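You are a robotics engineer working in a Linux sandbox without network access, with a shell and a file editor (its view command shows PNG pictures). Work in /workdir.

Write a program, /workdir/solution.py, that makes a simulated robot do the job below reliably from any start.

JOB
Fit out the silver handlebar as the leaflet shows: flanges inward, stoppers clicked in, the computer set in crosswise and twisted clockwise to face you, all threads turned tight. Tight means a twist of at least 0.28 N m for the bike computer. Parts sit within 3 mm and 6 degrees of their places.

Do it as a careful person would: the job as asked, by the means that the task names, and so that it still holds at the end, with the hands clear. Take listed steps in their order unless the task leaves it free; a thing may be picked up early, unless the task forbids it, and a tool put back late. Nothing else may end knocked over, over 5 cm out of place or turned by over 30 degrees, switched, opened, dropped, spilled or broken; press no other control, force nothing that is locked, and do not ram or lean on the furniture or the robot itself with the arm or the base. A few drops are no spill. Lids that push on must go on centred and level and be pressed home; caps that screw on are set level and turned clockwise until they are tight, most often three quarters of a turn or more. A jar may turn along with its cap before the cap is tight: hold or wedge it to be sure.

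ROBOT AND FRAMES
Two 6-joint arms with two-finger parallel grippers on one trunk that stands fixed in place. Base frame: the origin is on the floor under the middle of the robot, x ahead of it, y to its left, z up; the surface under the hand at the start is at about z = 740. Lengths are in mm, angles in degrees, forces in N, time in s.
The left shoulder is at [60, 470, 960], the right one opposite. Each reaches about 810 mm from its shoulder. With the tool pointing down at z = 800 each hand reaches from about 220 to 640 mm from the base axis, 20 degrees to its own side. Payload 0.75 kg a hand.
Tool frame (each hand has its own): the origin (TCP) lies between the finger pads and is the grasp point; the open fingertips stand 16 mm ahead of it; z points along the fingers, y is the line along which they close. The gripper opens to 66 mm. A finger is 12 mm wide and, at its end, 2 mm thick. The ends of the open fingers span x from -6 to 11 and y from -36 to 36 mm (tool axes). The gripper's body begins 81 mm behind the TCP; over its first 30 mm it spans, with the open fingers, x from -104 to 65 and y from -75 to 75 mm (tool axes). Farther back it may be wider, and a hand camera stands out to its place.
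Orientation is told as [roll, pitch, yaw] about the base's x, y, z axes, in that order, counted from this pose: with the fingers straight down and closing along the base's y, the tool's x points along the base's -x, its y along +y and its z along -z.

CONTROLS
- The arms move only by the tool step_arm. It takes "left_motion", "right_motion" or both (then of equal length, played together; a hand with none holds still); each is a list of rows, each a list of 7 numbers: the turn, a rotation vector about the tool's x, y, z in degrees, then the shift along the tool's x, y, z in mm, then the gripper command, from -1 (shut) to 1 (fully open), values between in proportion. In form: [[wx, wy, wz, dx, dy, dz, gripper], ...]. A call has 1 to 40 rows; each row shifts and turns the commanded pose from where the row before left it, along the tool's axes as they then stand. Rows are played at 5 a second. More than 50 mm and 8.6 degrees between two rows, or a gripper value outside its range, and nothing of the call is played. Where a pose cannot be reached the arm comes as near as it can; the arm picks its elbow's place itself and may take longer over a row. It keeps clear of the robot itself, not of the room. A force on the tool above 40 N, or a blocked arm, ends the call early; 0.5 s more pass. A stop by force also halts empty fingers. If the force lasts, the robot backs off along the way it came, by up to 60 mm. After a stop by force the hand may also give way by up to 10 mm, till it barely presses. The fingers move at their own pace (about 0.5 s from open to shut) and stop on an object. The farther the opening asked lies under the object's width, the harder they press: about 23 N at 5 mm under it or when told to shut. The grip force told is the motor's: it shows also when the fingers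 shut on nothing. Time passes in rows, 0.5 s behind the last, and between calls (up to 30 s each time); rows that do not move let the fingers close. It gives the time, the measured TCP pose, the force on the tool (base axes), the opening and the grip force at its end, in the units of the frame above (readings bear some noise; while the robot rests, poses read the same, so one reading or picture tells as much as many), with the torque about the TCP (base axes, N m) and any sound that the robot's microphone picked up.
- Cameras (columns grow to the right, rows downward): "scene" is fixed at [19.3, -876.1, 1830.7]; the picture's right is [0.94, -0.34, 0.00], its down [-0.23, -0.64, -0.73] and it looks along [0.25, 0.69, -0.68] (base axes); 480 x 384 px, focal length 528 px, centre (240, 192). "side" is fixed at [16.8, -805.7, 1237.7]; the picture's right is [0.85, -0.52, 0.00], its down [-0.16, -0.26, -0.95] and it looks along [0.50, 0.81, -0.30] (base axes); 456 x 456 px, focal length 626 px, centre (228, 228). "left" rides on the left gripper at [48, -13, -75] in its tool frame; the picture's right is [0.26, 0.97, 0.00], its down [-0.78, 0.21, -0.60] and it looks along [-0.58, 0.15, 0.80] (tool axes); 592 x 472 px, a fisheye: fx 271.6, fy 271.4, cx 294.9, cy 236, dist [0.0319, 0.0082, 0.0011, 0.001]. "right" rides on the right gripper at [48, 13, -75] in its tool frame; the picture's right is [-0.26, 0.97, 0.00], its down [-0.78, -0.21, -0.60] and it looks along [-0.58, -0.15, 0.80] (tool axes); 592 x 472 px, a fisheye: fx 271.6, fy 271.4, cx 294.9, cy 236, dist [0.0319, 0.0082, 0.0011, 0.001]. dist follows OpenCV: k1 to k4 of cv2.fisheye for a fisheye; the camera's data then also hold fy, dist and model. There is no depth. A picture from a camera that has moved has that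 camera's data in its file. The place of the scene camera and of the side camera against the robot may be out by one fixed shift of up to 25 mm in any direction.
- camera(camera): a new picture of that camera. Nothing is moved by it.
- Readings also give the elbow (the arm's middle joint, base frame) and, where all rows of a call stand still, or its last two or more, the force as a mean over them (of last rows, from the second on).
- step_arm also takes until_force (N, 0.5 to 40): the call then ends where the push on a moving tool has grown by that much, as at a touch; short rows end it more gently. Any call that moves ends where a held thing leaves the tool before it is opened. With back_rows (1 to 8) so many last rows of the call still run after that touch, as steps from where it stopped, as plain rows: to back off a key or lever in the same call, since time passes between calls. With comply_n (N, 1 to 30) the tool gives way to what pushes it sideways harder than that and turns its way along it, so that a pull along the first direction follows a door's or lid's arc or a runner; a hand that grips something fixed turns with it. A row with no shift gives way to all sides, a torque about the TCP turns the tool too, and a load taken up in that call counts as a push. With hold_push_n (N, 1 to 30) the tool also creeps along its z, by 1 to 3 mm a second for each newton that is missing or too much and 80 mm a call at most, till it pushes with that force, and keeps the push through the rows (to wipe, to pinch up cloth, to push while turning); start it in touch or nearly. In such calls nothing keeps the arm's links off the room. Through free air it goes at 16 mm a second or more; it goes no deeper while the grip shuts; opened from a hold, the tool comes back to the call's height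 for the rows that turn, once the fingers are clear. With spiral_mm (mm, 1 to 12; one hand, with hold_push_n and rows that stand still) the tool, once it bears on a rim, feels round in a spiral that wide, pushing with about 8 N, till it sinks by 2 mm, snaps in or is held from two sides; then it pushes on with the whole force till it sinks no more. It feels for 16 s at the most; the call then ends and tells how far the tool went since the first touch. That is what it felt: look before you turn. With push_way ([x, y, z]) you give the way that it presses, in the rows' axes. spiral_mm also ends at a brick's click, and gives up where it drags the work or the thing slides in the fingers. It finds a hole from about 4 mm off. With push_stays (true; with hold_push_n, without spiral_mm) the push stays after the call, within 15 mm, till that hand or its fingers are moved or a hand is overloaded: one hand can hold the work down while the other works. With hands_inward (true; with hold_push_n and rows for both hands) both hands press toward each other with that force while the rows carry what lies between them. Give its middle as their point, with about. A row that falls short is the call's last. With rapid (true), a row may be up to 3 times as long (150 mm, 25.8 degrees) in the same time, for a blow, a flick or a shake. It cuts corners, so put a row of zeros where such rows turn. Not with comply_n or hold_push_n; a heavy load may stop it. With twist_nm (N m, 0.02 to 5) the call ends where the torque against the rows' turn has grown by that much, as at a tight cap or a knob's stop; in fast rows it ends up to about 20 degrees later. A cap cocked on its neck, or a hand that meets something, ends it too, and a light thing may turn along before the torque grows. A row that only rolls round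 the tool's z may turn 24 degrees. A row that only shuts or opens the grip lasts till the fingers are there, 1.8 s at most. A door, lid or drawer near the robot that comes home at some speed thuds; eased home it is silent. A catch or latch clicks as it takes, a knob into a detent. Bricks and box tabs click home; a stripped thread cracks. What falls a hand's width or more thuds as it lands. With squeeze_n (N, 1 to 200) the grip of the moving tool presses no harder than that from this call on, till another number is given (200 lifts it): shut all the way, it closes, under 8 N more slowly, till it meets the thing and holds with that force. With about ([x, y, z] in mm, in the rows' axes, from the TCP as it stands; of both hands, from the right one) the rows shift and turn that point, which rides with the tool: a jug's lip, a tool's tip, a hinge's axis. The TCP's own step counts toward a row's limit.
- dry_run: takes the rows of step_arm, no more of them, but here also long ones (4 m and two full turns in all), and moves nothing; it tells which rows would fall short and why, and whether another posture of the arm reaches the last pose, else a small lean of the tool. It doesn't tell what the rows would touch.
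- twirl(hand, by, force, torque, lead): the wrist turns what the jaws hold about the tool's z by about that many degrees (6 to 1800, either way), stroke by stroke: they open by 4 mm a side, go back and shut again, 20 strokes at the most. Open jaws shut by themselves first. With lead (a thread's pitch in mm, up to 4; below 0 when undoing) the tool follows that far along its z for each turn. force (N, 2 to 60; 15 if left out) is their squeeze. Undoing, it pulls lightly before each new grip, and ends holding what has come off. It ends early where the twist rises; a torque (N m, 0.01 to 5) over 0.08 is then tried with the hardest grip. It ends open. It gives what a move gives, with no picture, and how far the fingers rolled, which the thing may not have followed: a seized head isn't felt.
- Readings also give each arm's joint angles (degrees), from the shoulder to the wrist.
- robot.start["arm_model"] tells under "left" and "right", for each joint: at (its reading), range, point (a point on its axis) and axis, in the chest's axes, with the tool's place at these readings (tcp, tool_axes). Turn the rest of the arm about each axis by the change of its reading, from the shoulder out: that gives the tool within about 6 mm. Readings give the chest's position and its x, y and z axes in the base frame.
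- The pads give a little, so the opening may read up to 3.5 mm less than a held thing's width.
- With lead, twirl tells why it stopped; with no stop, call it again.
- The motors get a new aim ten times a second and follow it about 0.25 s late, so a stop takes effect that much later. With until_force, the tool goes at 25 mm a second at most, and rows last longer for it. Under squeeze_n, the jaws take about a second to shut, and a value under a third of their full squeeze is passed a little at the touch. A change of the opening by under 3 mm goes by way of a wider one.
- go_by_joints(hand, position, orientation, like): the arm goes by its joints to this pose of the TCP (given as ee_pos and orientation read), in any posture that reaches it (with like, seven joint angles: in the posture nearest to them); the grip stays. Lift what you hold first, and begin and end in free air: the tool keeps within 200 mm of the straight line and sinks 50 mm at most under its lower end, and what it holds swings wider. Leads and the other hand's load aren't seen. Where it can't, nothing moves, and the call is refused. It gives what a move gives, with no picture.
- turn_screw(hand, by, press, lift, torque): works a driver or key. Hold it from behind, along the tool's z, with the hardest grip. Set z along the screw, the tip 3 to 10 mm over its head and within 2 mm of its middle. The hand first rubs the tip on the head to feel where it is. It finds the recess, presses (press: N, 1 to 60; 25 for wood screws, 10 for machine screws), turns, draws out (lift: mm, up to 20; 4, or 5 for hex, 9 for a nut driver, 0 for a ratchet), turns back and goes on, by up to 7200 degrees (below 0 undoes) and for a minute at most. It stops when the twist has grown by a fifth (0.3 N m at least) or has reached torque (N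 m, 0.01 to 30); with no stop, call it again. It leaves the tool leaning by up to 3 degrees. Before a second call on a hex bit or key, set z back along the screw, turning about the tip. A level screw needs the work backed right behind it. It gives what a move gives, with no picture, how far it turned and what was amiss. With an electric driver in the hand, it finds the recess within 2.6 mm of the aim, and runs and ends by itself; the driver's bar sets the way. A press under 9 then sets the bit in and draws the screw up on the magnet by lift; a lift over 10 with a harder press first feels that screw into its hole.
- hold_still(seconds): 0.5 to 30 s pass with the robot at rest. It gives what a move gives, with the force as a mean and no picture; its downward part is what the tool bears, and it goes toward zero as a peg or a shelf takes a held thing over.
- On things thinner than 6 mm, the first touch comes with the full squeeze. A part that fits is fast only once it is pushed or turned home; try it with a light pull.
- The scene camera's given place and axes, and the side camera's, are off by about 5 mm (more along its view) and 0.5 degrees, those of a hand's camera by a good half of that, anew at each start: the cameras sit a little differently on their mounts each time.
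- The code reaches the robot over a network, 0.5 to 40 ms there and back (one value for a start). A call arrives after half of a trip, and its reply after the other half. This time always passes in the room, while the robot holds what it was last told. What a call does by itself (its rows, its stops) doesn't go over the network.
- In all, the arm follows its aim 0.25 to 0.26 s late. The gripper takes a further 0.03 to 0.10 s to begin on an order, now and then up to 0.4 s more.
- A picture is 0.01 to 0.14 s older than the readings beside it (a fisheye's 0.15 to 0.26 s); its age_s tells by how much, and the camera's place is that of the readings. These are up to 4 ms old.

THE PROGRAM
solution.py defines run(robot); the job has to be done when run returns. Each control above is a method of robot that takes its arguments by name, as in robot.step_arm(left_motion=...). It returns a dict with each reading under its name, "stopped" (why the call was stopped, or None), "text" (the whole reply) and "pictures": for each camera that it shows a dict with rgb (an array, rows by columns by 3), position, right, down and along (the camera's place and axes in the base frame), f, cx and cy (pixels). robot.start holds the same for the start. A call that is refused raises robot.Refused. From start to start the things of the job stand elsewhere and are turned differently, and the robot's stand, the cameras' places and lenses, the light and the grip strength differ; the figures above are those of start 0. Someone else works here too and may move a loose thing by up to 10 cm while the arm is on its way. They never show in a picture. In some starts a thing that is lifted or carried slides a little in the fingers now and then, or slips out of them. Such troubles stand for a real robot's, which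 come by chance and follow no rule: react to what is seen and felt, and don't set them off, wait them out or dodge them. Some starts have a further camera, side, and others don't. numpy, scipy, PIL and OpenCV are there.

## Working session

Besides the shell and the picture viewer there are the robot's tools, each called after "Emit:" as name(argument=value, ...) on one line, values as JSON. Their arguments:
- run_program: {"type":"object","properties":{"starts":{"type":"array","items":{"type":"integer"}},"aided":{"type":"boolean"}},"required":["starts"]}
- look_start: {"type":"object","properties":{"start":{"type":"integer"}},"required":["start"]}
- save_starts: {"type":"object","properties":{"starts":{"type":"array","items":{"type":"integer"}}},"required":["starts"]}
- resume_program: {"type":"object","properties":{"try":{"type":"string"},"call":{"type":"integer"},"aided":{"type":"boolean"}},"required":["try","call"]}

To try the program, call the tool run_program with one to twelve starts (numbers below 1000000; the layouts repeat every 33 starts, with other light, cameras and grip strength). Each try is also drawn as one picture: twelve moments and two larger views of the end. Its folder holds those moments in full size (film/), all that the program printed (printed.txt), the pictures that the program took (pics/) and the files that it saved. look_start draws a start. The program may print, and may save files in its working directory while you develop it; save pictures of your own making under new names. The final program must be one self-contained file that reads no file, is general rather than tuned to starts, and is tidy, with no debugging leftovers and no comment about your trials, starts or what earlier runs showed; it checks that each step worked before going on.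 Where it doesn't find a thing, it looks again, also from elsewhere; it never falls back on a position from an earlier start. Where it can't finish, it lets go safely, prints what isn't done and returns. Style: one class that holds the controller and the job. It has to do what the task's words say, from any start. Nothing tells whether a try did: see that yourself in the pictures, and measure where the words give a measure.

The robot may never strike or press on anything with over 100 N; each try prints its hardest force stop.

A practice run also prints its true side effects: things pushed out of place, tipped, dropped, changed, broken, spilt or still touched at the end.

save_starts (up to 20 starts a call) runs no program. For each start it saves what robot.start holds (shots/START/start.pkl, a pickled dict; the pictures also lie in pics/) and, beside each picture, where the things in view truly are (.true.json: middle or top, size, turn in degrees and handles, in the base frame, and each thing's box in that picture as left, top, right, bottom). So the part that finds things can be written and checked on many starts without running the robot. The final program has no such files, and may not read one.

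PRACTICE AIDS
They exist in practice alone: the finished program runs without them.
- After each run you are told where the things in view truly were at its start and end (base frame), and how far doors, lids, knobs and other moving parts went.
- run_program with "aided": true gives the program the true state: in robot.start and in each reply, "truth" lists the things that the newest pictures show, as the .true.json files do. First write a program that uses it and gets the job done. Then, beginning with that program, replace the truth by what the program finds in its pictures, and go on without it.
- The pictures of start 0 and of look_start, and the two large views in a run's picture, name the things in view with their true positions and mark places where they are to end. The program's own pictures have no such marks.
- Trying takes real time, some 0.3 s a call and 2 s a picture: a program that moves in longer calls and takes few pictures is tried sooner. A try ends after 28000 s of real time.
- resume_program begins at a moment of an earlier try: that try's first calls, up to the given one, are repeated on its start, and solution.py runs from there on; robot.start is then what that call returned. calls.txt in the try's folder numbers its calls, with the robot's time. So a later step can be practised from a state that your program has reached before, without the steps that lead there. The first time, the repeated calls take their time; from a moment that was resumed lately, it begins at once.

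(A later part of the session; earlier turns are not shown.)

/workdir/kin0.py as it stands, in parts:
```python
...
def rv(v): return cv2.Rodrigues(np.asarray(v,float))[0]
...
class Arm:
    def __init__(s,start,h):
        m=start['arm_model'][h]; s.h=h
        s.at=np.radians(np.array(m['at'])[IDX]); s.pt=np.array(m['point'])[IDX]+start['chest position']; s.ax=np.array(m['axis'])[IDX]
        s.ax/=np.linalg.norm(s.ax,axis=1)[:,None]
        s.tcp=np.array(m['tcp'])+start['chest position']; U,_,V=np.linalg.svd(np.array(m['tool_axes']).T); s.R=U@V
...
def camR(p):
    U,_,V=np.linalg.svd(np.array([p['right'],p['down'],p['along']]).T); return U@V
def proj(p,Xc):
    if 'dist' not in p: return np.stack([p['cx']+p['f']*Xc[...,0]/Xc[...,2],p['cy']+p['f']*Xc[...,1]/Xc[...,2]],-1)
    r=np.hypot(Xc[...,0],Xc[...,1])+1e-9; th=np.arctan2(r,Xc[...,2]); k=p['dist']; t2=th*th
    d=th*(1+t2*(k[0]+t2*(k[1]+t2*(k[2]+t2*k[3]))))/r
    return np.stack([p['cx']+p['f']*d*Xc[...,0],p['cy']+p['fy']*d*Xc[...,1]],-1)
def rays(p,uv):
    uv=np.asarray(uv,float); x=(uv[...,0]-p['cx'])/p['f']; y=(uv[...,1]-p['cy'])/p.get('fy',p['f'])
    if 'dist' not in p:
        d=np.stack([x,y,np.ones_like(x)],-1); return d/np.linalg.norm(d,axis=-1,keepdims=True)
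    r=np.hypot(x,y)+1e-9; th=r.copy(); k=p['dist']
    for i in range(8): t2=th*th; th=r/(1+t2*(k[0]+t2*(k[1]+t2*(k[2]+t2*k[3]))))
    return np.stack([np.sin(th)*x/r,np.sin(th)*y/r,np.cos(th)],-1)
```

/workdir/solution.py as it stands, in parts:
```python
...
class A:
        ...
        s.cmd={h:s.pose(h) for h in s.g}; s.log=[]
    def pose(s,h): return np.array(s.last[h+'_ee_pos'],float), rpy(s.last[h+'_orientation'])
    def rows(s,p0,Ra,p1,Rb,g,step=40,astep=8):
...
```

```bash
cd /workdir; cat > geo0.py <<'E'
from kin0 import *
np.set_printoptions(precision=2,suppress=True,linewidth=200)
def load(run):
    V,C1,R1,X,g,T,m,n=pickle.load(open(f'sfm_{run}.pkl','rb')); x=pickle.load(open(f'fit_{run}.pkl','rb'))
    G=rv(x[:3]/57.3); o=np.array([450,0,740.]); f=lambda P:(P-o)@G.T*(1+x[6]/100)+o+x[3:6]
    out=[]
    for i,(c,r,p) in enumerate(V):
        p=dict(p); p['C']=f(C1[i]); p['R']=G@R1[i]; p['h']=c; out.append(p)
    return out,f(X[g])
def pj(p,X): return proj(p,(np.asarray(X,float)-p['C'])@p['R'])
def tri(obs):
    A=np.zeros((3,3));b=np.zeros(3)
    for p,uv in obs:
        d=p['R']@rays(p,uv); P=np.eye(3)-np.outer(d,d); A+=P; b+=P@p['C']
    return np.linalg.solve(A,b)
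def ortho(p,o,u,v,nu,nv,s,gam=0.7):
    a,b=np.meshgrid(np.arange(int(nu*s))/s,np.arange(int(nv*s))/s)
    X=np.array(o,float)+a[...,None]*np.array(u,float)+b[...,None]*np.array(v,float)
    m=pj(p,X).astype(np.float32); im=cv2.remap(p['rgb'],m[...,0],m[...,1],cv2.INTER_CUBIC)[:,:,::-1]
    return (255*(im/255.)**gam).astype(np.uint8)
E
cat > t2.py <<'E'
from geo0 import *
V,X=load('005_start1')
# pixel guesses taken from the rotated montage (scale .8)
def uv(x,y,col,row): return np.array([591-(x-col*473.6)/0.8,471-(y-row*377.6)/0.8])
print('end',tri([(V[5],uv(773,698,1,1)),(V[8],uv(302,990,0,2)),(V[10],uv(1245,1008,2,2)),(V[0],uv(288,200,0,0)),(V[16],uv(268,1671,0,4))]))
print('mount',tri([(V[2],uv(1135,158,2,0)),(V[4],uv(198,489,0,1)),(V[6],uv(1238,497,2,1))]))
print('cap',tri([(V[2],uv(1154,254,2,0)),(V[1],uv(594,290,1,0)),(V[7],uv(1649,578,3,1))]))
print('clampbolt',tri([(V[6],uv(1262,639,2,1)),(V[19],uv(1599,1836,3,4)),(V[1],uv(770,204,1,0))]))
print('lever tip',tri([(V[6],uv(1322,706,2,1)),(V[19],uv(1552,1767,3,4)),(V[0],uv(229,187,0,0))]))
print('stopper top',tri([(V[0],uv(157,282,0,0)),(V[7],uv(1694,706,3,1)),(V[4],uv(250,625,0,1))]))
E
python3 t2.py
```

```text
end [ 466.31 -370.66  865.62]
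mount [572.22 -13.76 876.8 ]
cap [435.09 -10.5  878.72]
clampbolt [ 480.56 -230.73  875.61]
lever tip [ 528.72 -316.6   834.46]
stopper top [ 446.83 -167.32  763.27]
```

```bash
cd /workdir; cat > t2.py <<'E'
from geo0 import *
V,X=load('005_start1')
def grid(im,o,s,lab,step=20):
    im=im.copy()
    for k in range(0,int(im.shape[1]/s),step):
        cv2.line(im,(int(k*s),0),(int(k*s),8),(0,255,255),1); cv2.putText(im,str(o[0]-k),(int(k*s)+1,18),0,0.35,(0,255,255),1)
    for k in range(0,int(im.shape[0]/s),step):
        cv2.line(im,(0,int(k*s)),(8,int(k*s)),(0,255,255),1); cv2.putText(im,str(o[1]-k),(9,int(k*s)+4),0,0.35,(0,255,255),1)
    cv2.putText(im,lab,(40,40),0,0.6,(0,0,255),2)
    return im
a=grid(ortho(V[19],[560,-140,864],[0,-1,0],[-1,0,0],240,120,3.3),(-140,560),3.3,'19 z864')
b=grid(ortho(V[6],[560,-140,864],[0,-1,0],[-1,0,0],240,120,3.3),(-140,560),3.3,'6 z864')
c=grid(ortho(V[3],[600,100,870],[0,-1,0],[-1,0,0],240,200,3.3),(100,600),3.3,'3 z870')
d=grid(ortho(V[23],[600,100,870],[0,-1,0],[-1,0,0],240,200,3.3),(100,600),3.3,'23 z870')
e=grid(ortho(V[16],[470,-160,900],[0,-1,0],[0,0,-1],240,80,3.3),(-160,900),3.3,'16 x470')
f=grid(ortho(V[14],[440,100,900],[0,-1,0],[0,0,-1],240,80,3.3),(100,900),3.3,'14 x440')
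cv2.imwrite('view/a.png',np.vstack([np.hstack([a,b]),np.hstack([c,d]),np.hstack([e,f])]))
E
python3 t2.py
```

```text
(no output)
```

View /workdir/view/a.png

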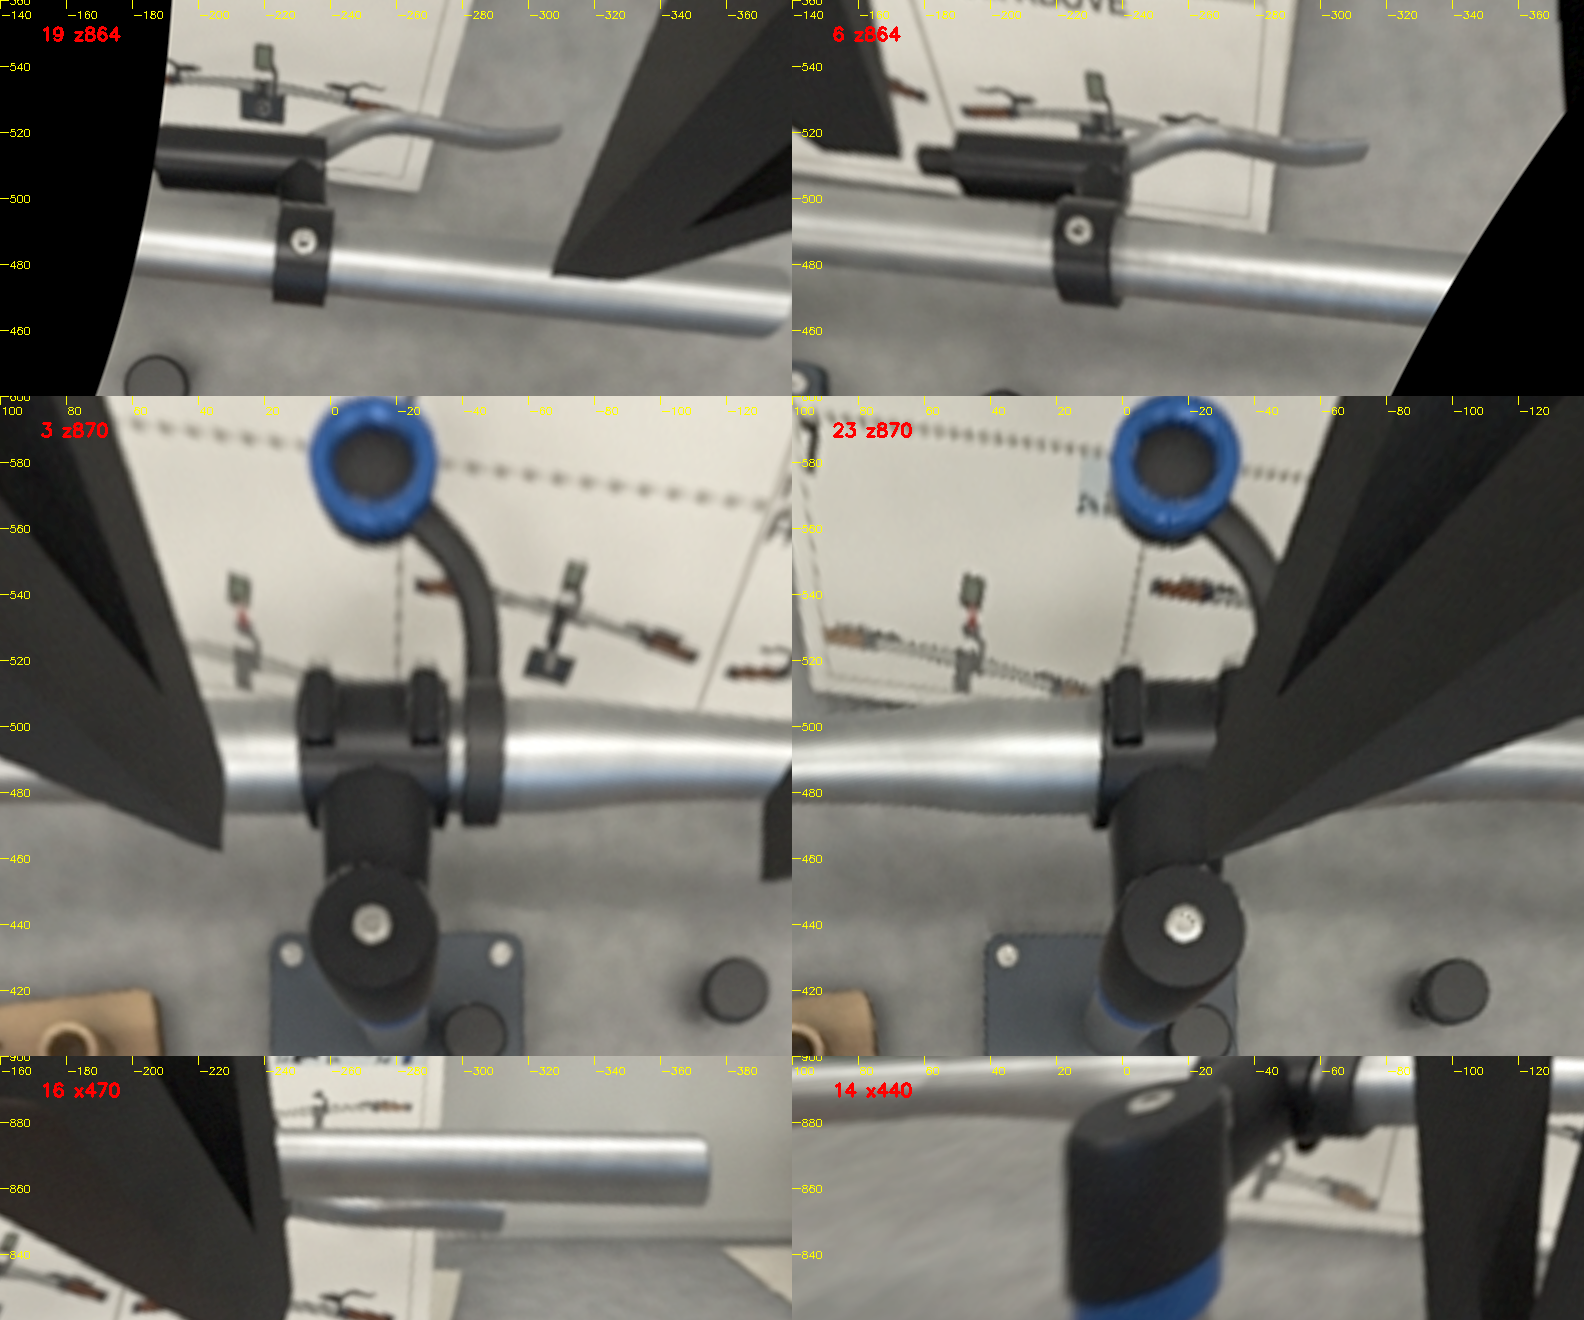

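```bash
cd /workdir; cat > t3.py <<'E'
from geo0 import *
import json,glob
res={}
for n in range(33):
    s=pickle.load(open(f'shots/{n}/start.pkl','rb'))
    th={}
    for f in glob.glob(f'shots/{n}/pics/*.true.json'):
        for t in json.load(open(f))['things']: th[(t['name'],tuple(t['centre']))]=t
    col=[k[1] for k in th if k[0]=='lock collar']
    out=[]
    for c in ('scene','side'):
        p=dict(s['pictures'][c]); p['C']=p['position'].copy(); p['R']=camR(p)
        im=p['rgb'].astype(float); b=(im[...,2]-im[...,0]>35)&(im[...,2]>1.7*im[...,0])
        N,L,S,cen=cv2.connectedComponentsWithStats(cv2.morphologyEx(b.astype(np.uint8),cv2.MORPH_CLOSE,np.ones((5,5))))
        cen=cen[1:][S[1:,4]>8]
        d=[]
        for X in col:
            e=cen-pj(p,X); k=np.linalg.norm(e,axis=1).argmin()
            if np.linalg.norm(e[k])<18: d.append(e[k])
        if not d: continue
        cen=cen-np.median(d,0)
        r=rays(p,cen)@p['R'].T
        M=p['C']+r*((875-p['C'][2])/r[:,2])[:,None]; P=p['C']+r*((830-p['C'][2])/r[:,2])[:,None]
        best=[(abs(np.linalg.norm(m[:2]-q[:2])-137),m,q) for m in M for q in P if m[0]-q[0]>110 and 500<m[0]<750 and abs(m[1])<150]
        if best:
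            e,m,q=min(best,key=lambda x:x[0])
            if e<20: out.append((c,m[:2].round(),q[:2].round(),round(np.degrees(np.arctan2(m[1]-q[1],m[0]-q[0])))))
    pad=[k[1][:2] for k in th if k[0]=='pad board']; lf=[(k[1][:2],th[k]['yaw']) for k in th if k[0]=='handlebar leaflet']
    print(n,*out[:2],pad,lf)
E
python3 t3.py | sed 's/array//g'
```

```text
0 ('scene', ([669.,  85.]), ([526.,  78.]), 3) ('side', ([664.,  73.]), ([530.,  76.]), -1) [(500.0, -485.0)] []
1 ('scene', ([567., -12.]), ([428., -26.]), 6) ('side', ([577., -30.]), ([436., -31.]), 1) [] [((660.0, -94.0), -98.0)]
2 ('scene', ([ 614., -110.]), ([ 474., -102.]), -3) ('side', ([ 625., -113.]), ([ 480., -117.]), 2) [] [((670.0, 3.0), -95.0)]
3 ('scene', ([623.,  85.]), ([474.,  77.]), 3) ('side', ([635., 141.]), ([486., 132.]), 3) [(450.0, -485.0)] []
4 ('side', ([623.,  35.]), ([481.,  41.]), -3) [] []
5 ('scene', ([621., -17.]), ([471., -12.]), -2) ('side', ([620., -24.]), ([479., -29.]), 2) [] []
6 ('scene', ([568., -21.]), ([425., -31.]), 4) ('side', ([569., -23.]), ([430., -20.]), -1) [] [((658.0, 87.0), -83.0)]
7 ('scene', ([618.,  35.]), ([473.,  44.]), -4) ('side', ([613.,  59.]), ([478.,  54.]), 2) [] []
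8 ('scene', ([621., -59.]), ([476., -70.]), 4) ('side', ([619., -62.]), ([484., -66.]), 2) [] [((680.0, -86.0), -74.0)]
9 ('scene', ([621., -72.]), ([476., -62.]), -4) ('side', ([626., -72.]), ([482., -63.]), -4) [] []
10 ('scene', ([565., -14.]), ([429.,  -2.]), -5) ('side', ([561.,   7.]), ([427.,   6.]), 1) [] [((679.0, 42.0), -88.0)]
11 ('scene', ([ 667., -119.]), ([ 523., -124.]), 2) ('side', ([ 676., -117.]), ([ 538., -120.]), 1) [] []
12 ('scene', ([668., -68.]), ([530., -55.]), -5) ('side', ([652., -44.]), ([519., -51.]), 3) [] [((721.0, -152.0), -90.0)]
13 ('scene', ([ 568., -129.]), ([ 428., -136.]), 3) ('side', ([ 588., -129.]), ([ 442., -127.]), -1) [] []
14 ('scene', ([616.,  31.]), ([479.,  21.]), 4) ('side', ([614.,  23.]), ([479.,  23.]), 0) [] [((710.0, -84.0), -87.0)]
15 ('scene', ([565., -14.]), ([424., -23.]), 4) ('side', ([564., -25.]), ([429., -21.]), -2) [] []
16 ('scene', ([617., -66.]), ([469., -59.]), -3) ('side', ([614., -77.]), ([477., -82.]), 2) [] []
17 ('scene', ([571., -13.]), ([427., -20.]), 3) ('side', ([564., -12.]), ([426.,  -9.]), -1) [] [((624.0, 37.0), -82.0)]
18 ('side', ([667., -71.]), ([529., -71.]), 0) [] []
19 ('side', ([614., -41.]), ([477., -46.]), 2) [] []
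20 ('side', ([620., -30.]), ([478., -26.]), -2) [] []
21 ('scene', ([619., -18.]), ([479., -30.]), 5) ('side', ([619., -27.]), ([481., -32.]), 2) [] [((671.0, -73.0), -98.0)]
22 ('scene', ([ 674., -112.]), ([ 527., -122.]), 4) ('side', ([ 672., -128.]), ([ 534., -127.]), 0) [] []
23 ('scene', ([615.,  30.]), ([476.,  23.]), 3) ('side', ([607., -13.]), ([475.,  -3.]), -4) [] [((683.0, 3.0), -77.0)]
24 ('scene', ([ 566., -119.]), ([ 430., -129.]), 4) ('side', ([ 572., -116.]), ([ 430., -119.]), 1) [] [((630.0, -193.0), -96.0)]
25 ('scene', ([621., -23.]), ([477., -13.]), -4) ('side', ([614., -30.]), ([476., -31.]), 0) [] [((686.0, -59.0), -98.0)]
26 ('scene', ([618.,  34.]), ([473.,  28.]), 3) ('side', ([620.,  50.]), ([482.,  47.]), 1) [] []
27 ('scene', ([616., -16.]), ([475., -27.]), 4) ('side', ([617., -22.]), ([477., -24.]), 1) [] []
28 ('scene', ([565., -10.]), ([425.,  -3.]), -3) ('side', ([567., -22.]), ([428., -15.]), -3) [] [((654.0, 18.0), -102.0)]
29 ('scene', ([619.,  31.]), ([477.,  23.]), 3) ('side', ([626.,  13.]), ([483.,  19.]), -2) [] [((719.0, 72.0), -96.0)]
30 ('side', ([553., -47.]), ([422., -40.]), -3) [] [((627.0, 9.0), -78.0)]
31 ('scene', ([ 617., -117.]), ([ 476., -123.]), 3) ('side', ([ 617., -116.]), ([ 479., -116.]), 0) [] []
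32 ('scene', ([618., -18.]), ([474., -27.]), 3) ('side', ([610.,  -6.]), ([471.,  -3.]), -1) [] []
```

```bash
mkdir -p /workdir/src; cd /workdir/src; cat > 00_head.py <<'E'
"""Fits out the handlebar: collar, grip, collar and stopper on each side, then the computer."""
import cv2
import numpy as np
from scipy.spatial.transform import Rotation

HANDS = ("right", "left")
SIDE = {"right": -1.0, "left": 1.0}
EX, EY, EZ = np.eye(3)
DEG = np.pi / 180
TABLE = 740.0
OPEN = 66.0


def unit(v):
    v = np.asarray(v, float)
    return v / (np.linalg.norm(v, axis=-1, keepdims=True) + 1e-12)


def turn(v):
    """Rotation matrices of rotation vectors."""
    return Rotation.from_rotvec(np.array(v, float)).as_matrix()


def turn_of(R):
    return Rotation.from_matrix(np.array(R, float)).as_rotvec()


def about(axis, angle):
    """Rotation matrices about the coordinate axis 0, 1 or 2."""
    angle = np.asarray(angle, float)
    R = np.zeros(angle.shape + (3, 3))
    i, j = (axis + 1) % 3, (axis + 2) % 3
    R[..., axis, axis] = 1
    R[..., i, i] = R[..., j, j] = np.cos(angle)
    R[..., j, i] = np.sin(angle)
    R[..., i, j] = -np.sin(angle)
    return R


def frame(R=np.eye(3), p=(0, 0, 0)):
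    R, p = np.asarray(R, float), np.asarray(p, float)
    T = np.zeros(np.broadcast_shapes(R.shape[:-2], p.shape[:-1]) + (4, 4))
    T[..., :3, :3], T[..., :3, 3], T[..., 3, 3] = R, p, 1
    return T


def axis_frame(p, z, y):
    """The frame at p with this z axis and its y axis as near as can be to y."""
    z = unit(z)
    x = unit(np.cross(y, z))
    return frame(np.stack([x, np.cross(z, x), z], -1), p)


def inverse(T):
    return np.linalg.inv(T)


def apply(T, points):
    return np.asarray(points, float) @ T[:3, :3].T + T[:3, 3]


def shifted(T, by):
    return frame(p=by) @ T


def nudged(T, x):
    """T shifted by x[:3] and turned about its own origin by x[3:], both in the outer axes."""
    return frame(turn(x[3:6]) @ T[:3, :3], T[:3, 3] + x[:3])


def difference(A, B):
    """The nudge that takes B to A."""
    return np.r_[A[:3, 3] - B[:3, 3], turn_of(A[:3, :3] @ B[:3, :3].T)]


def wrap(angle):
    return (angle + np.pi) % (2 * np.pi) - np.pi


def downward(p, yaw=0.0, lean=0.0):
    """A tool pose: fingers down, leant away from the camera's side, then turned about the vertical."""
    return frame(about(2, yaw * DEG) @ about(1, np.pi - lean * DEG), p)


def to_pixels(lens, points):
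    """Pixels of points that are given in the frame of a fisheye camera."""
    r = np.hypot(points[..., 0], points[..., 1]) + 1e-9
    angle = np.arctan2(r, points[..., 2])
    scale = angle * np.polyval(np.r_[lens["dist"][::-1], 1], angle ** 2) / r
    return np.stack([lens["cx"] + lens["f"] * scale * points[..., 0],
                     lens["cy"] + lens["fy"] * scale * points[..., 1]], -1)


def to_rays(lens, pixels):
    x, y = (pixels[..., 0] - lens["cx"]) / lens["f"], (pixels[..., 1] - lens["cy"]) / lens["fy"]
    r = angle = np.hypot(x, y) + 1e-9
    for _ in range(6):
        angle = r / np.polyval(np.r_[lens["dist"][::-1], 1], angle ** 2)
    return np.stack([np.sin(angle) * x / r, np.sin(angle) * y / r, np.cos(angle)], -1)


def sample(image, pixels):
    flat = pixels.reshape(-1, pixels.shape[-2], 2).astype(np.float32)
    values = cv2.remap(image, flat, None, cv2.INTER_LINEAR, borderMode=cv2.BORDER_REPLICATE)
    return values.reshape(pixels.shape[:-1] + image.shape[2:])

E
cat > 10_arm.py <<'E'

class HandlebarJob:
    def __init__(self, robot):
        self.robot = robot
        self.reply = robot.start
        self.shoulder, self.limits, self.q, self.aim = {}, {}, {}, {}
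        self.offset, self.mount, self.lens = {}, {}, {}
        self.opening = dict.fromkeys(HANDS, OPEN)
        for hand in HANDS:
            self.learn_arm(hand)

    # ------------------------------------------------------------------ kinematics

    def learn_arm(self, hand):
        start = self.robot.start
        model = start["arm_model"][hand]
        point = np.array(model["point"])
        self.shoulder[hand] = point[1] + start["chest position"]
        self.links = np.linalg.norm([point[3] - point[1], point[5] - point[3], model["tcp"] - point[5]], axis=1)
        self.offset[hand] = np.zeros(6)
        self.q[hand] = self.joints(hand, self.reading(hand), np.array([0, 0, 1.5, 0, 1.5, 0]))
        self.aim[hand] = self.q[hand].copy()
        used = [0, 1, 3, 4, 5, 6]
        zero = (self.q[hand] - np.array(model["at"])[used] * DEG) * [0, 1, 1, 0, 0, 0]
        self.limits[hand] = (np.array(model["range"])[used] * DEG).T + zero
        picture = start["pictures"][hand]
        self.lens[hand] = {k: np.array(picture[k], float) for k in ("f", "fy", "cx", "cy", "dist")}
        self.mount[hand] = inverse(self.reading(hand)) @ axis_frame(picture["position"], picture["along"], picture["down"])

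    def reading(self, hand):
        R = Rotation.from_euler("xyz", self.reply[hand + "_orientation"], degrees=True).as_matrix()
        return frame(R @ about(1, np.pi), self.reply[hand + "_ee_pos"])

    def chain(self, hand, q):
        """Elbow, wrist, tool pose and joint axes for one or many sets of joint angles."""
        q = np.asarray(q, float)
        waist = about(2, q[..., 0])
        upper = waist @ about(1, q[..., 1])
        fore = upper @ about(1, q[..., 2])
        rolled = fore @ about(2, q[..., 3])
        R = rolled @ about(1, q[..., 4]) @ about(2, q[..., 5])
        elbow = self.shoulder[hand] + self.links[0] * upper[..., 2]
        wrist = elbow + self.links[1] * fore[..., 2]
        axes = np.stack([waist[..., 2], waist[..., 1], waist[..., 1], fore[..., 2], rolled[..., 1], R[..., 2]], -2)
        return elbow, wrist, frame(R, wrist + self.links[2] * R[..., 2]), axes

    def pose(self, hand, q):
        return self.chain(hand, q)[2]

    def jacobian(self, hand, q):
        elbow, wrist, T, axes = self.chain(hand, q)
        pivots = np.array([self.shoulder[hand]] * 2 + [elbow] + [wrist] * 3)
        return np.vstack([np.cross(axes, T[:3, 3] - pivots).T, axes.T])

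    def joints(self, hand, T, near=None):
        """Joint angles for one or many tool poses; out of reach, the elbow's angle is zero."""
        a, b, c = self.links
        w = T[..., :3, 3] - c * T[..., :3, 2] - self.shoulder[hand]
        reach = np.linalg.norm(w, axis=-1)
        waist = np.arctan2(w[..., 1], w[..., 0])
        bend = np.arccos(np.clip((reach ** 2 - a * a - b * b) / (2 * a * b), -1, 1))
        lift = np.arccos(w[..., 2] / reach) - np.arctan2(b * np.sin(bend), a + b * np.cos(bend))
        R = np.swapaxes(about(2, waist) @ about(1, lift + bend), -1, -2) @ T[..., :3, :3]
        q = np.stack([waist, lift, bend, np.arctan2(R[..., 1, 2], R[..., 0, 2]),
                      np.arccos(np.clip(R[..., 2, 2], -1, 1)), np.arctan2(R[..., 2, 1], -R[..., 2, 0])], -1)
        return q if near is None else near + wrap(q - near)

    def true_q(self, hand):
        return self.q[hand] + self.offset[hand]

    def tool(self, hand):
        """Where the tool truly is, by the calibrated model."""
        return self.pose(hand, self.true_q(hand))

    # ------------------------------------------------------------------ motion

    def take(self, reply):
        self.reply = reply
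        for hand in HANDS:
            self.q[hand] = self.joints(hand, self.reading(hand), self.q[hand])

    def play(self, aims, **options):
        """Commands each hand through its list of motor angles, a row for each; tells why it stopped."""
        count = max(len(path) for path in aims.values())
        for first in range(0, count, 40):
            motion = {}
            for hand, path in aims.items():
                rows, before = [], self.pose(hand, self.aim[hand])
                for k in range(first, min(first + 40, count)):
                    self.aim[hand] = np.array(path[min(k, len(path) - 1)], float)
                    after = self.pose(hand, self.aim[hand])
                    step = inverse(before) @ after
                    row = np.r_[turn_of(step[:3, :3]) / DEG, step[:3, 3], 2 * self.opening[hand] / OPEN - 1]
                    rows.append([round(float(v), 5) for v in row])
                    before = after
                motion[hand + "_motion"] = rows
            self.take(self.robot.step_arm(**motion, **options))
            if self.reply["stopped"]:
                for hand in aims:
                    self.aim[hand] = self.q[hand].copy()
                return self.reply["stopped"]
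        return None

    def spaced(self, hand, waypoints, step=35.0, turn_step=8.0):
        """A path through waypoints in joint space, in rows of at most these mm and degrees."""
        path = []
        for a, b in zip(waypoints[:-1], waypoints[1:]):
            T = self.pose(hand, np.linspace(a, b, 9))
            mm = np.linalg.norm(np.diff(T[:, :3, 3], axis=0), axis=1).max()
            angle = np.linalg.norm(turn_of(np.swapaxes(T[:-1, :3, :3], 1, 2) @ T[1:, :3, :3]), axis=1).max()
            count = int(np.ceil(8 * max(mm / step, max(angle, np.abs(b - a).max() / 8) / DEG / turn_step, 1e-6)))
            path += list(np.linspace(a, b, count + 1)[1:])
        return path

    def rest(self, hand, rows=2):
        self.play({hand: [self.aim[hand]] * rows})

    # ------------------------------------------------------------------ pictures

    def look(self, hand):
        """A picture of the hand's camera with the state of the arm."""
        rgb = np.array(self.robot.camera(camera=hand)["pictures"][hand]["rgb"], np.uint8)
        return {"hand": hand, "rgb": rgb, "q": self.q[hand].copy(), "width": float(self.reply[hand + "_width"]),
                "lens": self.lens[hand], "fix": np.zeros(6)}

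    def camera(self, view):
        hand = view["hand"]
        return nudged(self.pose(hand, view["q"] + self.offset[hand]) @ self.mount[hand], view["fix"])

E
cat > dev_base.py <<'E'

import pickle, time, os
np.set_printoptions(precision=2,suppress=True,linewidth=200)
class Dev(HandlebarJob):
    def __init__(s,robot):
        s.hist=[]; s.views=[]; s.t0=time.time()
        super().__init__(robot)
    def take(s,reply):
        super().take(reply)
        s.hist.append(({k:v for k,v in reply.items() if k not in('pictures','truth')},{h:s.aim[h].copy() for h in HANDS},{h:s.q[h].copy() for h in HANDS}))
        if reply['stopped']: print('STOPPED',reply['stopped'])
    def look(s,hand):
        v=super().look(hand); v['n']=len(s.views); v['time']=s.reply['time_s']; s.views.append(v); return v
    def dump(s,name='log.pkl'):
        d={k:v for k,v in s.__dict__.items() if k!='robot'}; d['start']=s.robot.start
        pickle.dump(d,open(name,'wb'))
E
cat > ../build.sh <<'E'
#!/bin/bash
# build.sh [experiment]
cd /workdir/src
if [ -z "$1" ]; then cat [0-9]*.py > ../solution.py; else cat $(ls [0-8]*.py) dev_base.py $1 > ../solution.py; fi
cat $(ls [0-8]*.py) dev_base.py > ../job.py
python3 -m py_compile ../solution.py
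E
chmod +x ../build.sh
cat > e1.py <<'E'
def run(robot):
    print(os.getcwd(), os.path.exists('/workdir/job.py'), os.cpu_count())
    j=Dev(robot)
    def go(T,rest=2):
        j.play({h:j.spaced(h,[j.aim[h],j.joints(h,T[h])]) for h in T}); 
        j.play({h:[j.aim[h]]*rest for h in T})
    S=[((330,300,1040),0,0),((400,170,990),0,-15),((420,200,1000),60,0),((430,400,950),90,0),((430,420,930),90,30),((330,380,900),30,10),((330,200,940),0,25),((320,230,930),-60,0),((380,250,980),-100,-15),((280,160,960),0,-10)]
    for p,yaw,lean in S:
        go({h:downward([p[0],SIDE[h]*p[1],p[2]],-SIDE[h]*yaw,lean) for h in HANDS})
        for h in HANDS: j.look(h)
    go({h:downward([400,SIDE[h]*300,1000],0,50) for h in HANDS})
    for w in (66,48,30,15,0):
        for h in HANDS: j.opening[h]=w
        j.play({h:[j.aim[h]]*8 for h in HANDS})
        for h in HANDS: j.look(h)
        print(w,j.reply['left_width'],j.reply['right_width'],j.reply['right_finger_force'])
    j.opening={'left':66,'right':40}
    for yaw in (0,45,90,135,180,-45,-90):
        go({'right':downward([380,-110,1030],yaw,0),'left':downward([300,110,1130],-70,55)})
        j.look('left')
    rng=np.random.default_rng(0)
    go({'left':downward([330,400,1000],0,0)})
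    for T in (downward([470,-400,950],90,0),downward([330,-200,950],90,0),downward([560,-80,980],60,35)):
        go({'right':T})
        q0=j.aim['right'].copy()
        for k in range(14):
            q=q0+rng.choice([-1,1],6)*rng.uniform(.5,2.5,6)*DEG
            j.play({'right':j.spaced('right',[j.aim['right'],q],rng.choice([3,10,35]),3)}); j.rest('right',4)
    j.dump()
E
../build.sh e1.py
```

```text
(no output)
```

Emit:
run_program(starts=[0,3,13,24,41,55])

```text
start 0: the program ran to its end; ended at 221 s after 170 calls; force stops 0; side effects: none; picture: runs/006_start0/film.png
truly, at the start (base frame, mm): lock collar middle [373.0, 439.0, 772.0], turned -162.0 degrees; lock collar middle [435.0, 262.0, 772.0], turned 19.0 degrees; flanged grip middle [404.0, 350.0, 772.0], turned 15.0 degrees; lock collar middle [510.0, -16.0, 772.0], turned 171.0 degrees; lock collar middle [484.0, -202.0, 772.0], turned -8.0 degrees; flanged grip middle [497.0, -110.0, 772.0], turned -12.0 degrees; bar end stopper middle [419.0, 508.0, 753.0], turned -96.0 degrees; bar end stopper middle [383.0, -91.0, 753.0], turned -2.0 degrees; bike computer middle [405.0, 74.0, 750.0], turned -35.0 degrees; finned pad middle [500.0, -461.0, 771.0], turned -90.0 degrees; finned pad middle [500.0, -513.0, 771.0], turned -90.0 degrees; pad board middle [500.0, -485.0, 752.0], turned -90.0 degrees; left grip rest middle [417.0, 315.0, 756.0], turned -71.0 degrees; pin board middle [500.0, -755.0, 754.0], turned -90.0 degrees; cassette lockring middle [398.0, 772.0, 765.0], turned -90.0 degrees; right grip rest middle [492.0, -146.0, 756.0], turned -98.0 degrees
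truly, at the end (base frame, mm): lock collar middle [373.0, 439.0, 772.0], turned -162.0 degrees; lock collar middle [435.0, 262.0, 772.0], turned 19.0 degrees; flanged grip middle [404.0, 350.0, 772.0], turned 15.0 degrees; lock collar middle [510.0, -16.0, 772.0], turned 171.0 degrees; lock collar middle [484.0, -202.0, 772.0], turned -8.0 degrees; flanged grip middle [497.0, -110.0, 772.0], turned -12.0 degrees; bar end stopper middle [419.0, 508.0, 753.0], turned -96.0 degrees; bar end stopper middle [383.0, -91.0, 753.0], turned -2.0 degrees; bike computer middle [405.0, 74.0, 750.0], turned -35.0 degrees; right grip rest middle [492.0, -146.0, 756.0], turned -98.0 degrees; left grip rest middle [417.0, 315.0, 756.0], turned -71.0 degrees; handlebar leaflet middle [742.0, 160.0, 873.0], turned -85.0 degrees; finned pad middle [500.0, -461.0, 771.0], turned -90.0 degrees; cassette lockring middle [398.0, 772.0, 765.0], turned -90.0 degrees
/workdir/runs/006_start0 True 2
66 66.0 65.8 0.0
48 47.8 47.6 0.1
30 29.9 30.0 0.1
15 14.8 15.0 0.1
0 0.2 0.0 18.3

start 3: the program ran to its end; ended at 221 s after 170 calls; force stops 0; side effects: none; picture: runs/006_start3/film.png
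truly, at the start (base frame, mm): lock collar middle [425.0, 474.0, 772.0], turned 178.0 degrees; lock collar middle [422.0, 286.0, 772.0], turned -1.0 degrees; flanged grip middle [423.0, 380.0, 772.0], turned -5.0 degrees; lock collar middle [361.0, -21.0, 772.0], turned -172.0 degrees; lock collar middle [399.0, -205.0, 772.0], turned -168.0 degrees; flanged grip middle [380.0, -113.0, 772.0], turned -168.0 degrees; bar end stopper middle [318.0, 387.0, 753.0], turned -63.0 degrees; bar end stopper middle [362.0, -248.0, 752.0], turned -51.0 degrees; bike computer middle [325.0, 115.0, 750.0], turned -138.0 degrees; finned pad middle [450.0, -461.0, 771.0], turned -90.0 degrees; finned pad middle [450.0, -513.0, 771.0], turned -90.0 degrees; pad board middle [450.0, -485.0, 752.0], turned -90.0 degrees; pin board middle [450.0, -755.0, 754.0], turned -90.0 degrees; brake leaflet middle [729.0, -620.0, 873.0], turned -90.0 degrees; left grip rest middle [423.0, 343.0, 756.0], turned -91.0 degrees; right grip rest middle [387.0, -149.0, 756.0], turned -78.0 degrees
truly, at the end (base frame, mm): lock collar middle [425.0, 474.0, 772.0], turned 178.0 degrees; lock collar middle [422.0, 286.0, 772.0], turned -1.0 degrees; flanged grip middle [423.0, 380.0, 772.0], turned -5.0 degrees; lock collar middle [361.0, -21.0, 772.0], turned -172.0 degrees; lock collar middle [399.0, -205.0, 772.0], turned -168.0 degrees; flanged grip middle [380.0, -113.0, 772.0], turned -168.0 degrees; bar end stopper middle [318.0, 387.0, 753.0], turned -63.0 degrees; bar end stopper middle [362.0, -248.0, 752.0], turned -51.0 degrees; bike computer middle [325.0, 115.0, 750.0], turned -138.0 degrees; handlebar leaflet middle [671.0, 112.0, 873.0], turned -76.0 degrees; right grip rest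 middle [387.0, -149.0, 756.0], turned -78.0 degrees; left grip rest middle [423.0, 343.0, 756.0], turned -91.0 degrees; cassette lockring middle [348.0, 772.0, 765.0], turned -90.0 degrees
/workdir/runs/006_start3 True 2
66 66.0 66.2 0.1
48 47.8 48.1 0.3
30 29.8 29.7 0.1
15 14.9 14.7 0.0
0 0.0 0.2 25.9

start 13: the program ran to its end; ended at 219 s after 170 calls; force stops 0; side effects: none; picture: runs/006_start13/film.png
truly, at the start (base frame, mm): lock collar middle [271.0, 202.0, 772.0], turned -174.0 degrees; lock collar middle [295.0, 15.0, 772.0], turned 7.0 degrees; flanged grip middle [283.0, 108.0, 772.0], turned 3.0 degrees; lock collar middle [345.0, -232.0, 772.0], turned 175.0 degrees; lock collar middle [334.0, -419.0, 772.0], turned -4.0 degrees; flanged grip middle [340.0, -326.0, 772.0], turned -8.0 degrees; bar end stopper middle [428.0, 297.0, 753.0], turned 151.0 degrees; bar end stopper middle [275.0, -159.0, 753.0], turned -27.0 degrees; bike computer middle [446.0, -284.0, 750.0], turned 22.0 degrees; left grip rest middle [288.0, 71.0, 756.0], turned -83.0 degrees; right grip rest middle [337.0, -363.0, 756.0], turned -94.0 degrees
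truly, at the end (base frame, mm): lock collar middle [271.0, 202.0, 772.0], turned -174.0 degrees; lock collar middle [295.0, 15.0, 772.0], turned 7.0 degrees; flanged grip middle [283.0, 108.0, 772.0], turned 3.0 degrees; lock collar middle [345.0, -232.0, 772.0], turned 175.0 degrees; lock collar middle [334.0, -419.0, 772.0], turned -4.0 degrees; flanged grip middle [340.0, -326.0, 772.0], turned -8.0 degrees; bar end stopper middle [428.0, 297.0, 753.0], turned 151.0 degrees; bar end stopper middle [275.0, -159.0, 753.0], turned -27.0 degrees; bike computer middle [446.0, -284.0, 750.0], turned 22.0 degrees; handlebar leaflet middle [667.0, -101.0, 873.0], turned -93.0 degrees; cassette lockring middle [298.0, 572.0, 765.0], turned -90.0 degrees; sprocket spacer middle [380.0, 592.0, 767.0], turned -90.0 degrees; left grip rest middle [288.0, 71.0, 756.0], turned -83.0 degrees; eleven tooth sprocket middle [298.0, 657.0, 766.0], turned -90.0 degrees; sprocket spacer middle [380.0, 664.0, 767.0], turned -90.0 degrees; spacer board middle [370.0, 700.0, 754.0], turned -90.0 degrees
/workdir/runs/006_start13 True 2
66 66.0 65.9 0.1
48 48.2 48.1 0.1
30 30.0 30.1 0.0
15 14.9 14.9 0.2
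0 0.0 0.2 25.0

start 24: the program ran to its end; ended at 218 s after 170 calls; force stops 0; side effects: none; picture: runs/006_start24/film.png
truly, at the start (base frame, mm): lock collar middle [400.0, 299.0, 772.0], turned -168.0 degrees; lock collar middle [444.0, 116.0, 772.0], turned 14.0 degrees; flanged grip middle [422.0, 207.0, 772.0], turned 9.0 degrees; lock collar middle [320.0, -224.0, 772.0], turned -178.0 degrees; lock collar middle [332.0, -412.0, 772.0], turned 4.0 degrees; flanged grip middle [326.0, -319.0, 772.0], turned -1.0 degrees; bar end stopper middle [281.0, 14.0, 753.0], turned 60.0 degrees; bar end stopper middle [445.0, -217.0, 753.0], turned 95.0 degrees; bike computer middle [322.0, -132.0, 750.0], turned 100.0 degrees; left grip rest middle [430.0, 171.0, 756.0], turned -76.0 degrees; right grip rest middle [328.0, -355.0, 756.0], turned -86.0 degrees; handlebar leaflet middle [630.0, -193.0, 873.0], turned -96.0 degrees
truly, at the end (base frame, mm): lock collar middle [400.0, 299.0, 772.0], turned -168.0 degrees; lock collar middle [444.0, 116.0, 772.0], turned 14.0 degrees; flanged grip middle [422.0, 207.0, 772.0], turned 9.0 degrees; lock collar middle [320.0, -224.0, 772.0], turned -178.0 degrees; lock collar middle [332.0, -412.0, 772.0], turned 4.0 degrees; flanged grip middle [326.0, -319.0, 772.0], turned -1.0 degrees; bar end stopper middle [281.0, 14.0, 753.0], turned 60.0 degrees; bar end stopper middle [445.0, -217.0, 753.0], turned 95.0 degrees; bike computer middle [322.0, -132.0, 750.0], turned 100.0 degrees; handlebar leaflet middle [630.0, -193.0, 873.0], turned -96.0 degrees; cassette lockring middle [298.0, 572.0, 765.0], turned -90.0 degrees; sprocket spacer middle [450.0, 556.0, 767.0], turned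 -90.0 degrees; sprocket spacer middle [380.0, 592.0, 767.0], turned -90.0 degrees; left grip rest middle [430.0, 171.0, 756.0], turned -76.0 degrees; eleven tooth sprocket middle [298.0, 657.0, 766.0], turned -90.0 degrees; spacer board middle [370.0, 700.0, 754.0], turned -90.0 degrees
/workdir/runs/006_start24 True 2
66 65.8 65.9 0.0
48 48.0 48.1 0.1
30 29.9 29.7 0.0
15 15.2 14.7 0.1
0 0.3 0.0 20.6

start 41: the program ran to its end; ended at 221 s after 170 calls; force stops 0; side effects: none; picture: runs/006_start41/film.png
truly, at the start (base frame, mm): lock collar middle [389.0, 329.0, 772.0], turned 177.0 degrees; lock collar middle [384.0, 141.0, 772.0], turned -2.0 degrees; flanged grip middle [387.0, 234.0, 772.0], turned -6.0 degrees; lock collar middle [477.0, -201.0, 772.0], turned 175.0 degrees; lock collar middle [464.0, -389.0, 772.0], turned -4.0 degrees; flanged grip middle [470.0, -295.0, 772.0], turned -9.0 degrees; bar end stopper middle [485.0, 142.0, 753.0], turned -92.0 degrees; bar end stopper middle [338.0, -459.0, 753.0], turned 123.0 degrees; bike computer middle [322.0, -109.0, 750.0], turned 164.0 degrees; left grip rest middle [386.0, 197.0, 756.0], turned -92.0 degrees
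truly, at the end (base frame, mm): lock collar middle [389.0, 329.0, 772.0], turned 177.0 degrees; lock collar middle [384.0, 141.0, 772.0], turned -2.0 degrees; flanged grip middle [387.0, 234.0, 772.0], turned -6.0 degrees; lock collar middle [477.0, -201.0, 772.0], turned 175.0 degrees; lock collar middle [464.0, -389.0, 772.0], turned -4.0 degrees; flanged grip middle [470.0, -295.0, 772.0], turned -9.0 degrees; bar end stopper middle [485.0, 142.0, 753.0], turned -92.0 degrees; bar end stopper middle [338.0, -459.0, 753.0], turned 123.0 degrees; bike computer middle [322.0, -109.0, 750.0], turned 164.0 degrees; handlebar leaflet middle [680.0, -86.0, 873.0], turned -74.0 degrees; cassette lockring middle [348.0, 622.0, 765.0], turned -90.0 degrees; left grip rest middle [386.0, 197.0, 756.0], turned -92.0 degrees; right grip rest middle [468.0, -332.0, 756.0], turned -94.0 degrees; spacer board middle [420.0, 750.0, 754.0], turned -90.0 degrees
/workdir/runs/006_start41 True 2
66 66.2 66.1 0.0
48 48.0 48.0 0.0
30 30.3 30.1 0.0
15 15.0 14.9 0.0
0 0.0 0.0 24.8

start 55: the program ran to its end; ended at 217 s after 170 calls; force stops 0; side effects: none; picture: runs/006_start55/film.png
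truly, at the start (base frame, mm): lock collar middle [441.0, 285.0, 772.0], turned -154.0 degrees; lock collar middle [526.0, 117.0, 772.0], turned 27.0 degrees; flanged grip middle [484.0, 201.0, 772.0], turned 22.0 degrees; lock collar middle [437.0, -203.0, 772.0], turned -174.0 degrees; lock collar middle [461.0, -389.0, 772.0], turned 7.0 degrees; flanged grip middle [449.0, -296.0, 772.0], turned 3.0 degrees; bar end stopper middle [348.0, 110.0, 753.0], turned -38.0 degrees; bar end stopper middle [403.0, -531.0, 753.0], turned -138.0 degrees; bike computer middle [432.0, -57.0, 750.0], turned -41.0 degrees; left grip rest middle [501.0, 168.0, 756.0], turned -63.0 degrees; right grip rest middle [454.0, -333.0, 756.0], turned -83.0 degrees
truly, at the end (base frame, mm): lock collar middle [441.0, 285.0, 772.0], turned -154.0 degrees; lock collar middle [526.0, 117.0, 772.0], turned 27.0 degrees; flanged grip middle [484.0, 201.0, 772.0], turned 22.0 degrees; lock collar middle [437.0, -203.0, 772.0], turned -174.0 degrees; lock collar middle [461.0, -389.0, 772.0], turned 7.0 degrees; flanged grip middle [449.0, -296.0, 772.0], turned 3.0 degrees; bar end stopper middle [348.0, 110.0, 753.0], turned -38.0 degrees; bar end stopper middle [403.0, -531.0, 753.0], turned -138.0 degrees; bike computer middle [432.0, -57.0, 750.0], turned -41.0 degrees; handlebar leaflet middle [735.0, -208.0, 873.0], turned -82.0 degrees; cassette lockring middle [398.0, 572.0, 765.0], turned -90.0 degrees; left grip rest middle [501.0, 168.0, 756.0], turned -63.0 degrees; right grip rest middle [454.0, -333.0, 756.0], turned -83.0 degrees; eleven tooth sprocket middle [398.0, 657.0, 766.0], turned -90.0 degrees; spacer board middle [470.0, 700.0, 754.0], turned -90.0 degrees
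/workdir/runs/006_start55 True 2
66 66.0 65.9 0.1
48 48.1 48.1 0.1
30 30.0 29.9 0.0
15 15.2 15.0 0.1
0 0.0 0.1 22.3
```

```bash
cd /workdir; ls runs; cat runs/006_start13/printed.txt
```

```text
002_start1
004_start1
005_start1
005_start7
006_start0
006_start13
006_start24
006_start3
006_start41
006_start55
/workdir/runs/006_start13 True 2
66 66.0 65.9 0.1
48 48.2 48.1 0.1
30 30.0 30.1 0.0
15 14.9 14.9 0.2
0 0.0 0.2 25.0
```

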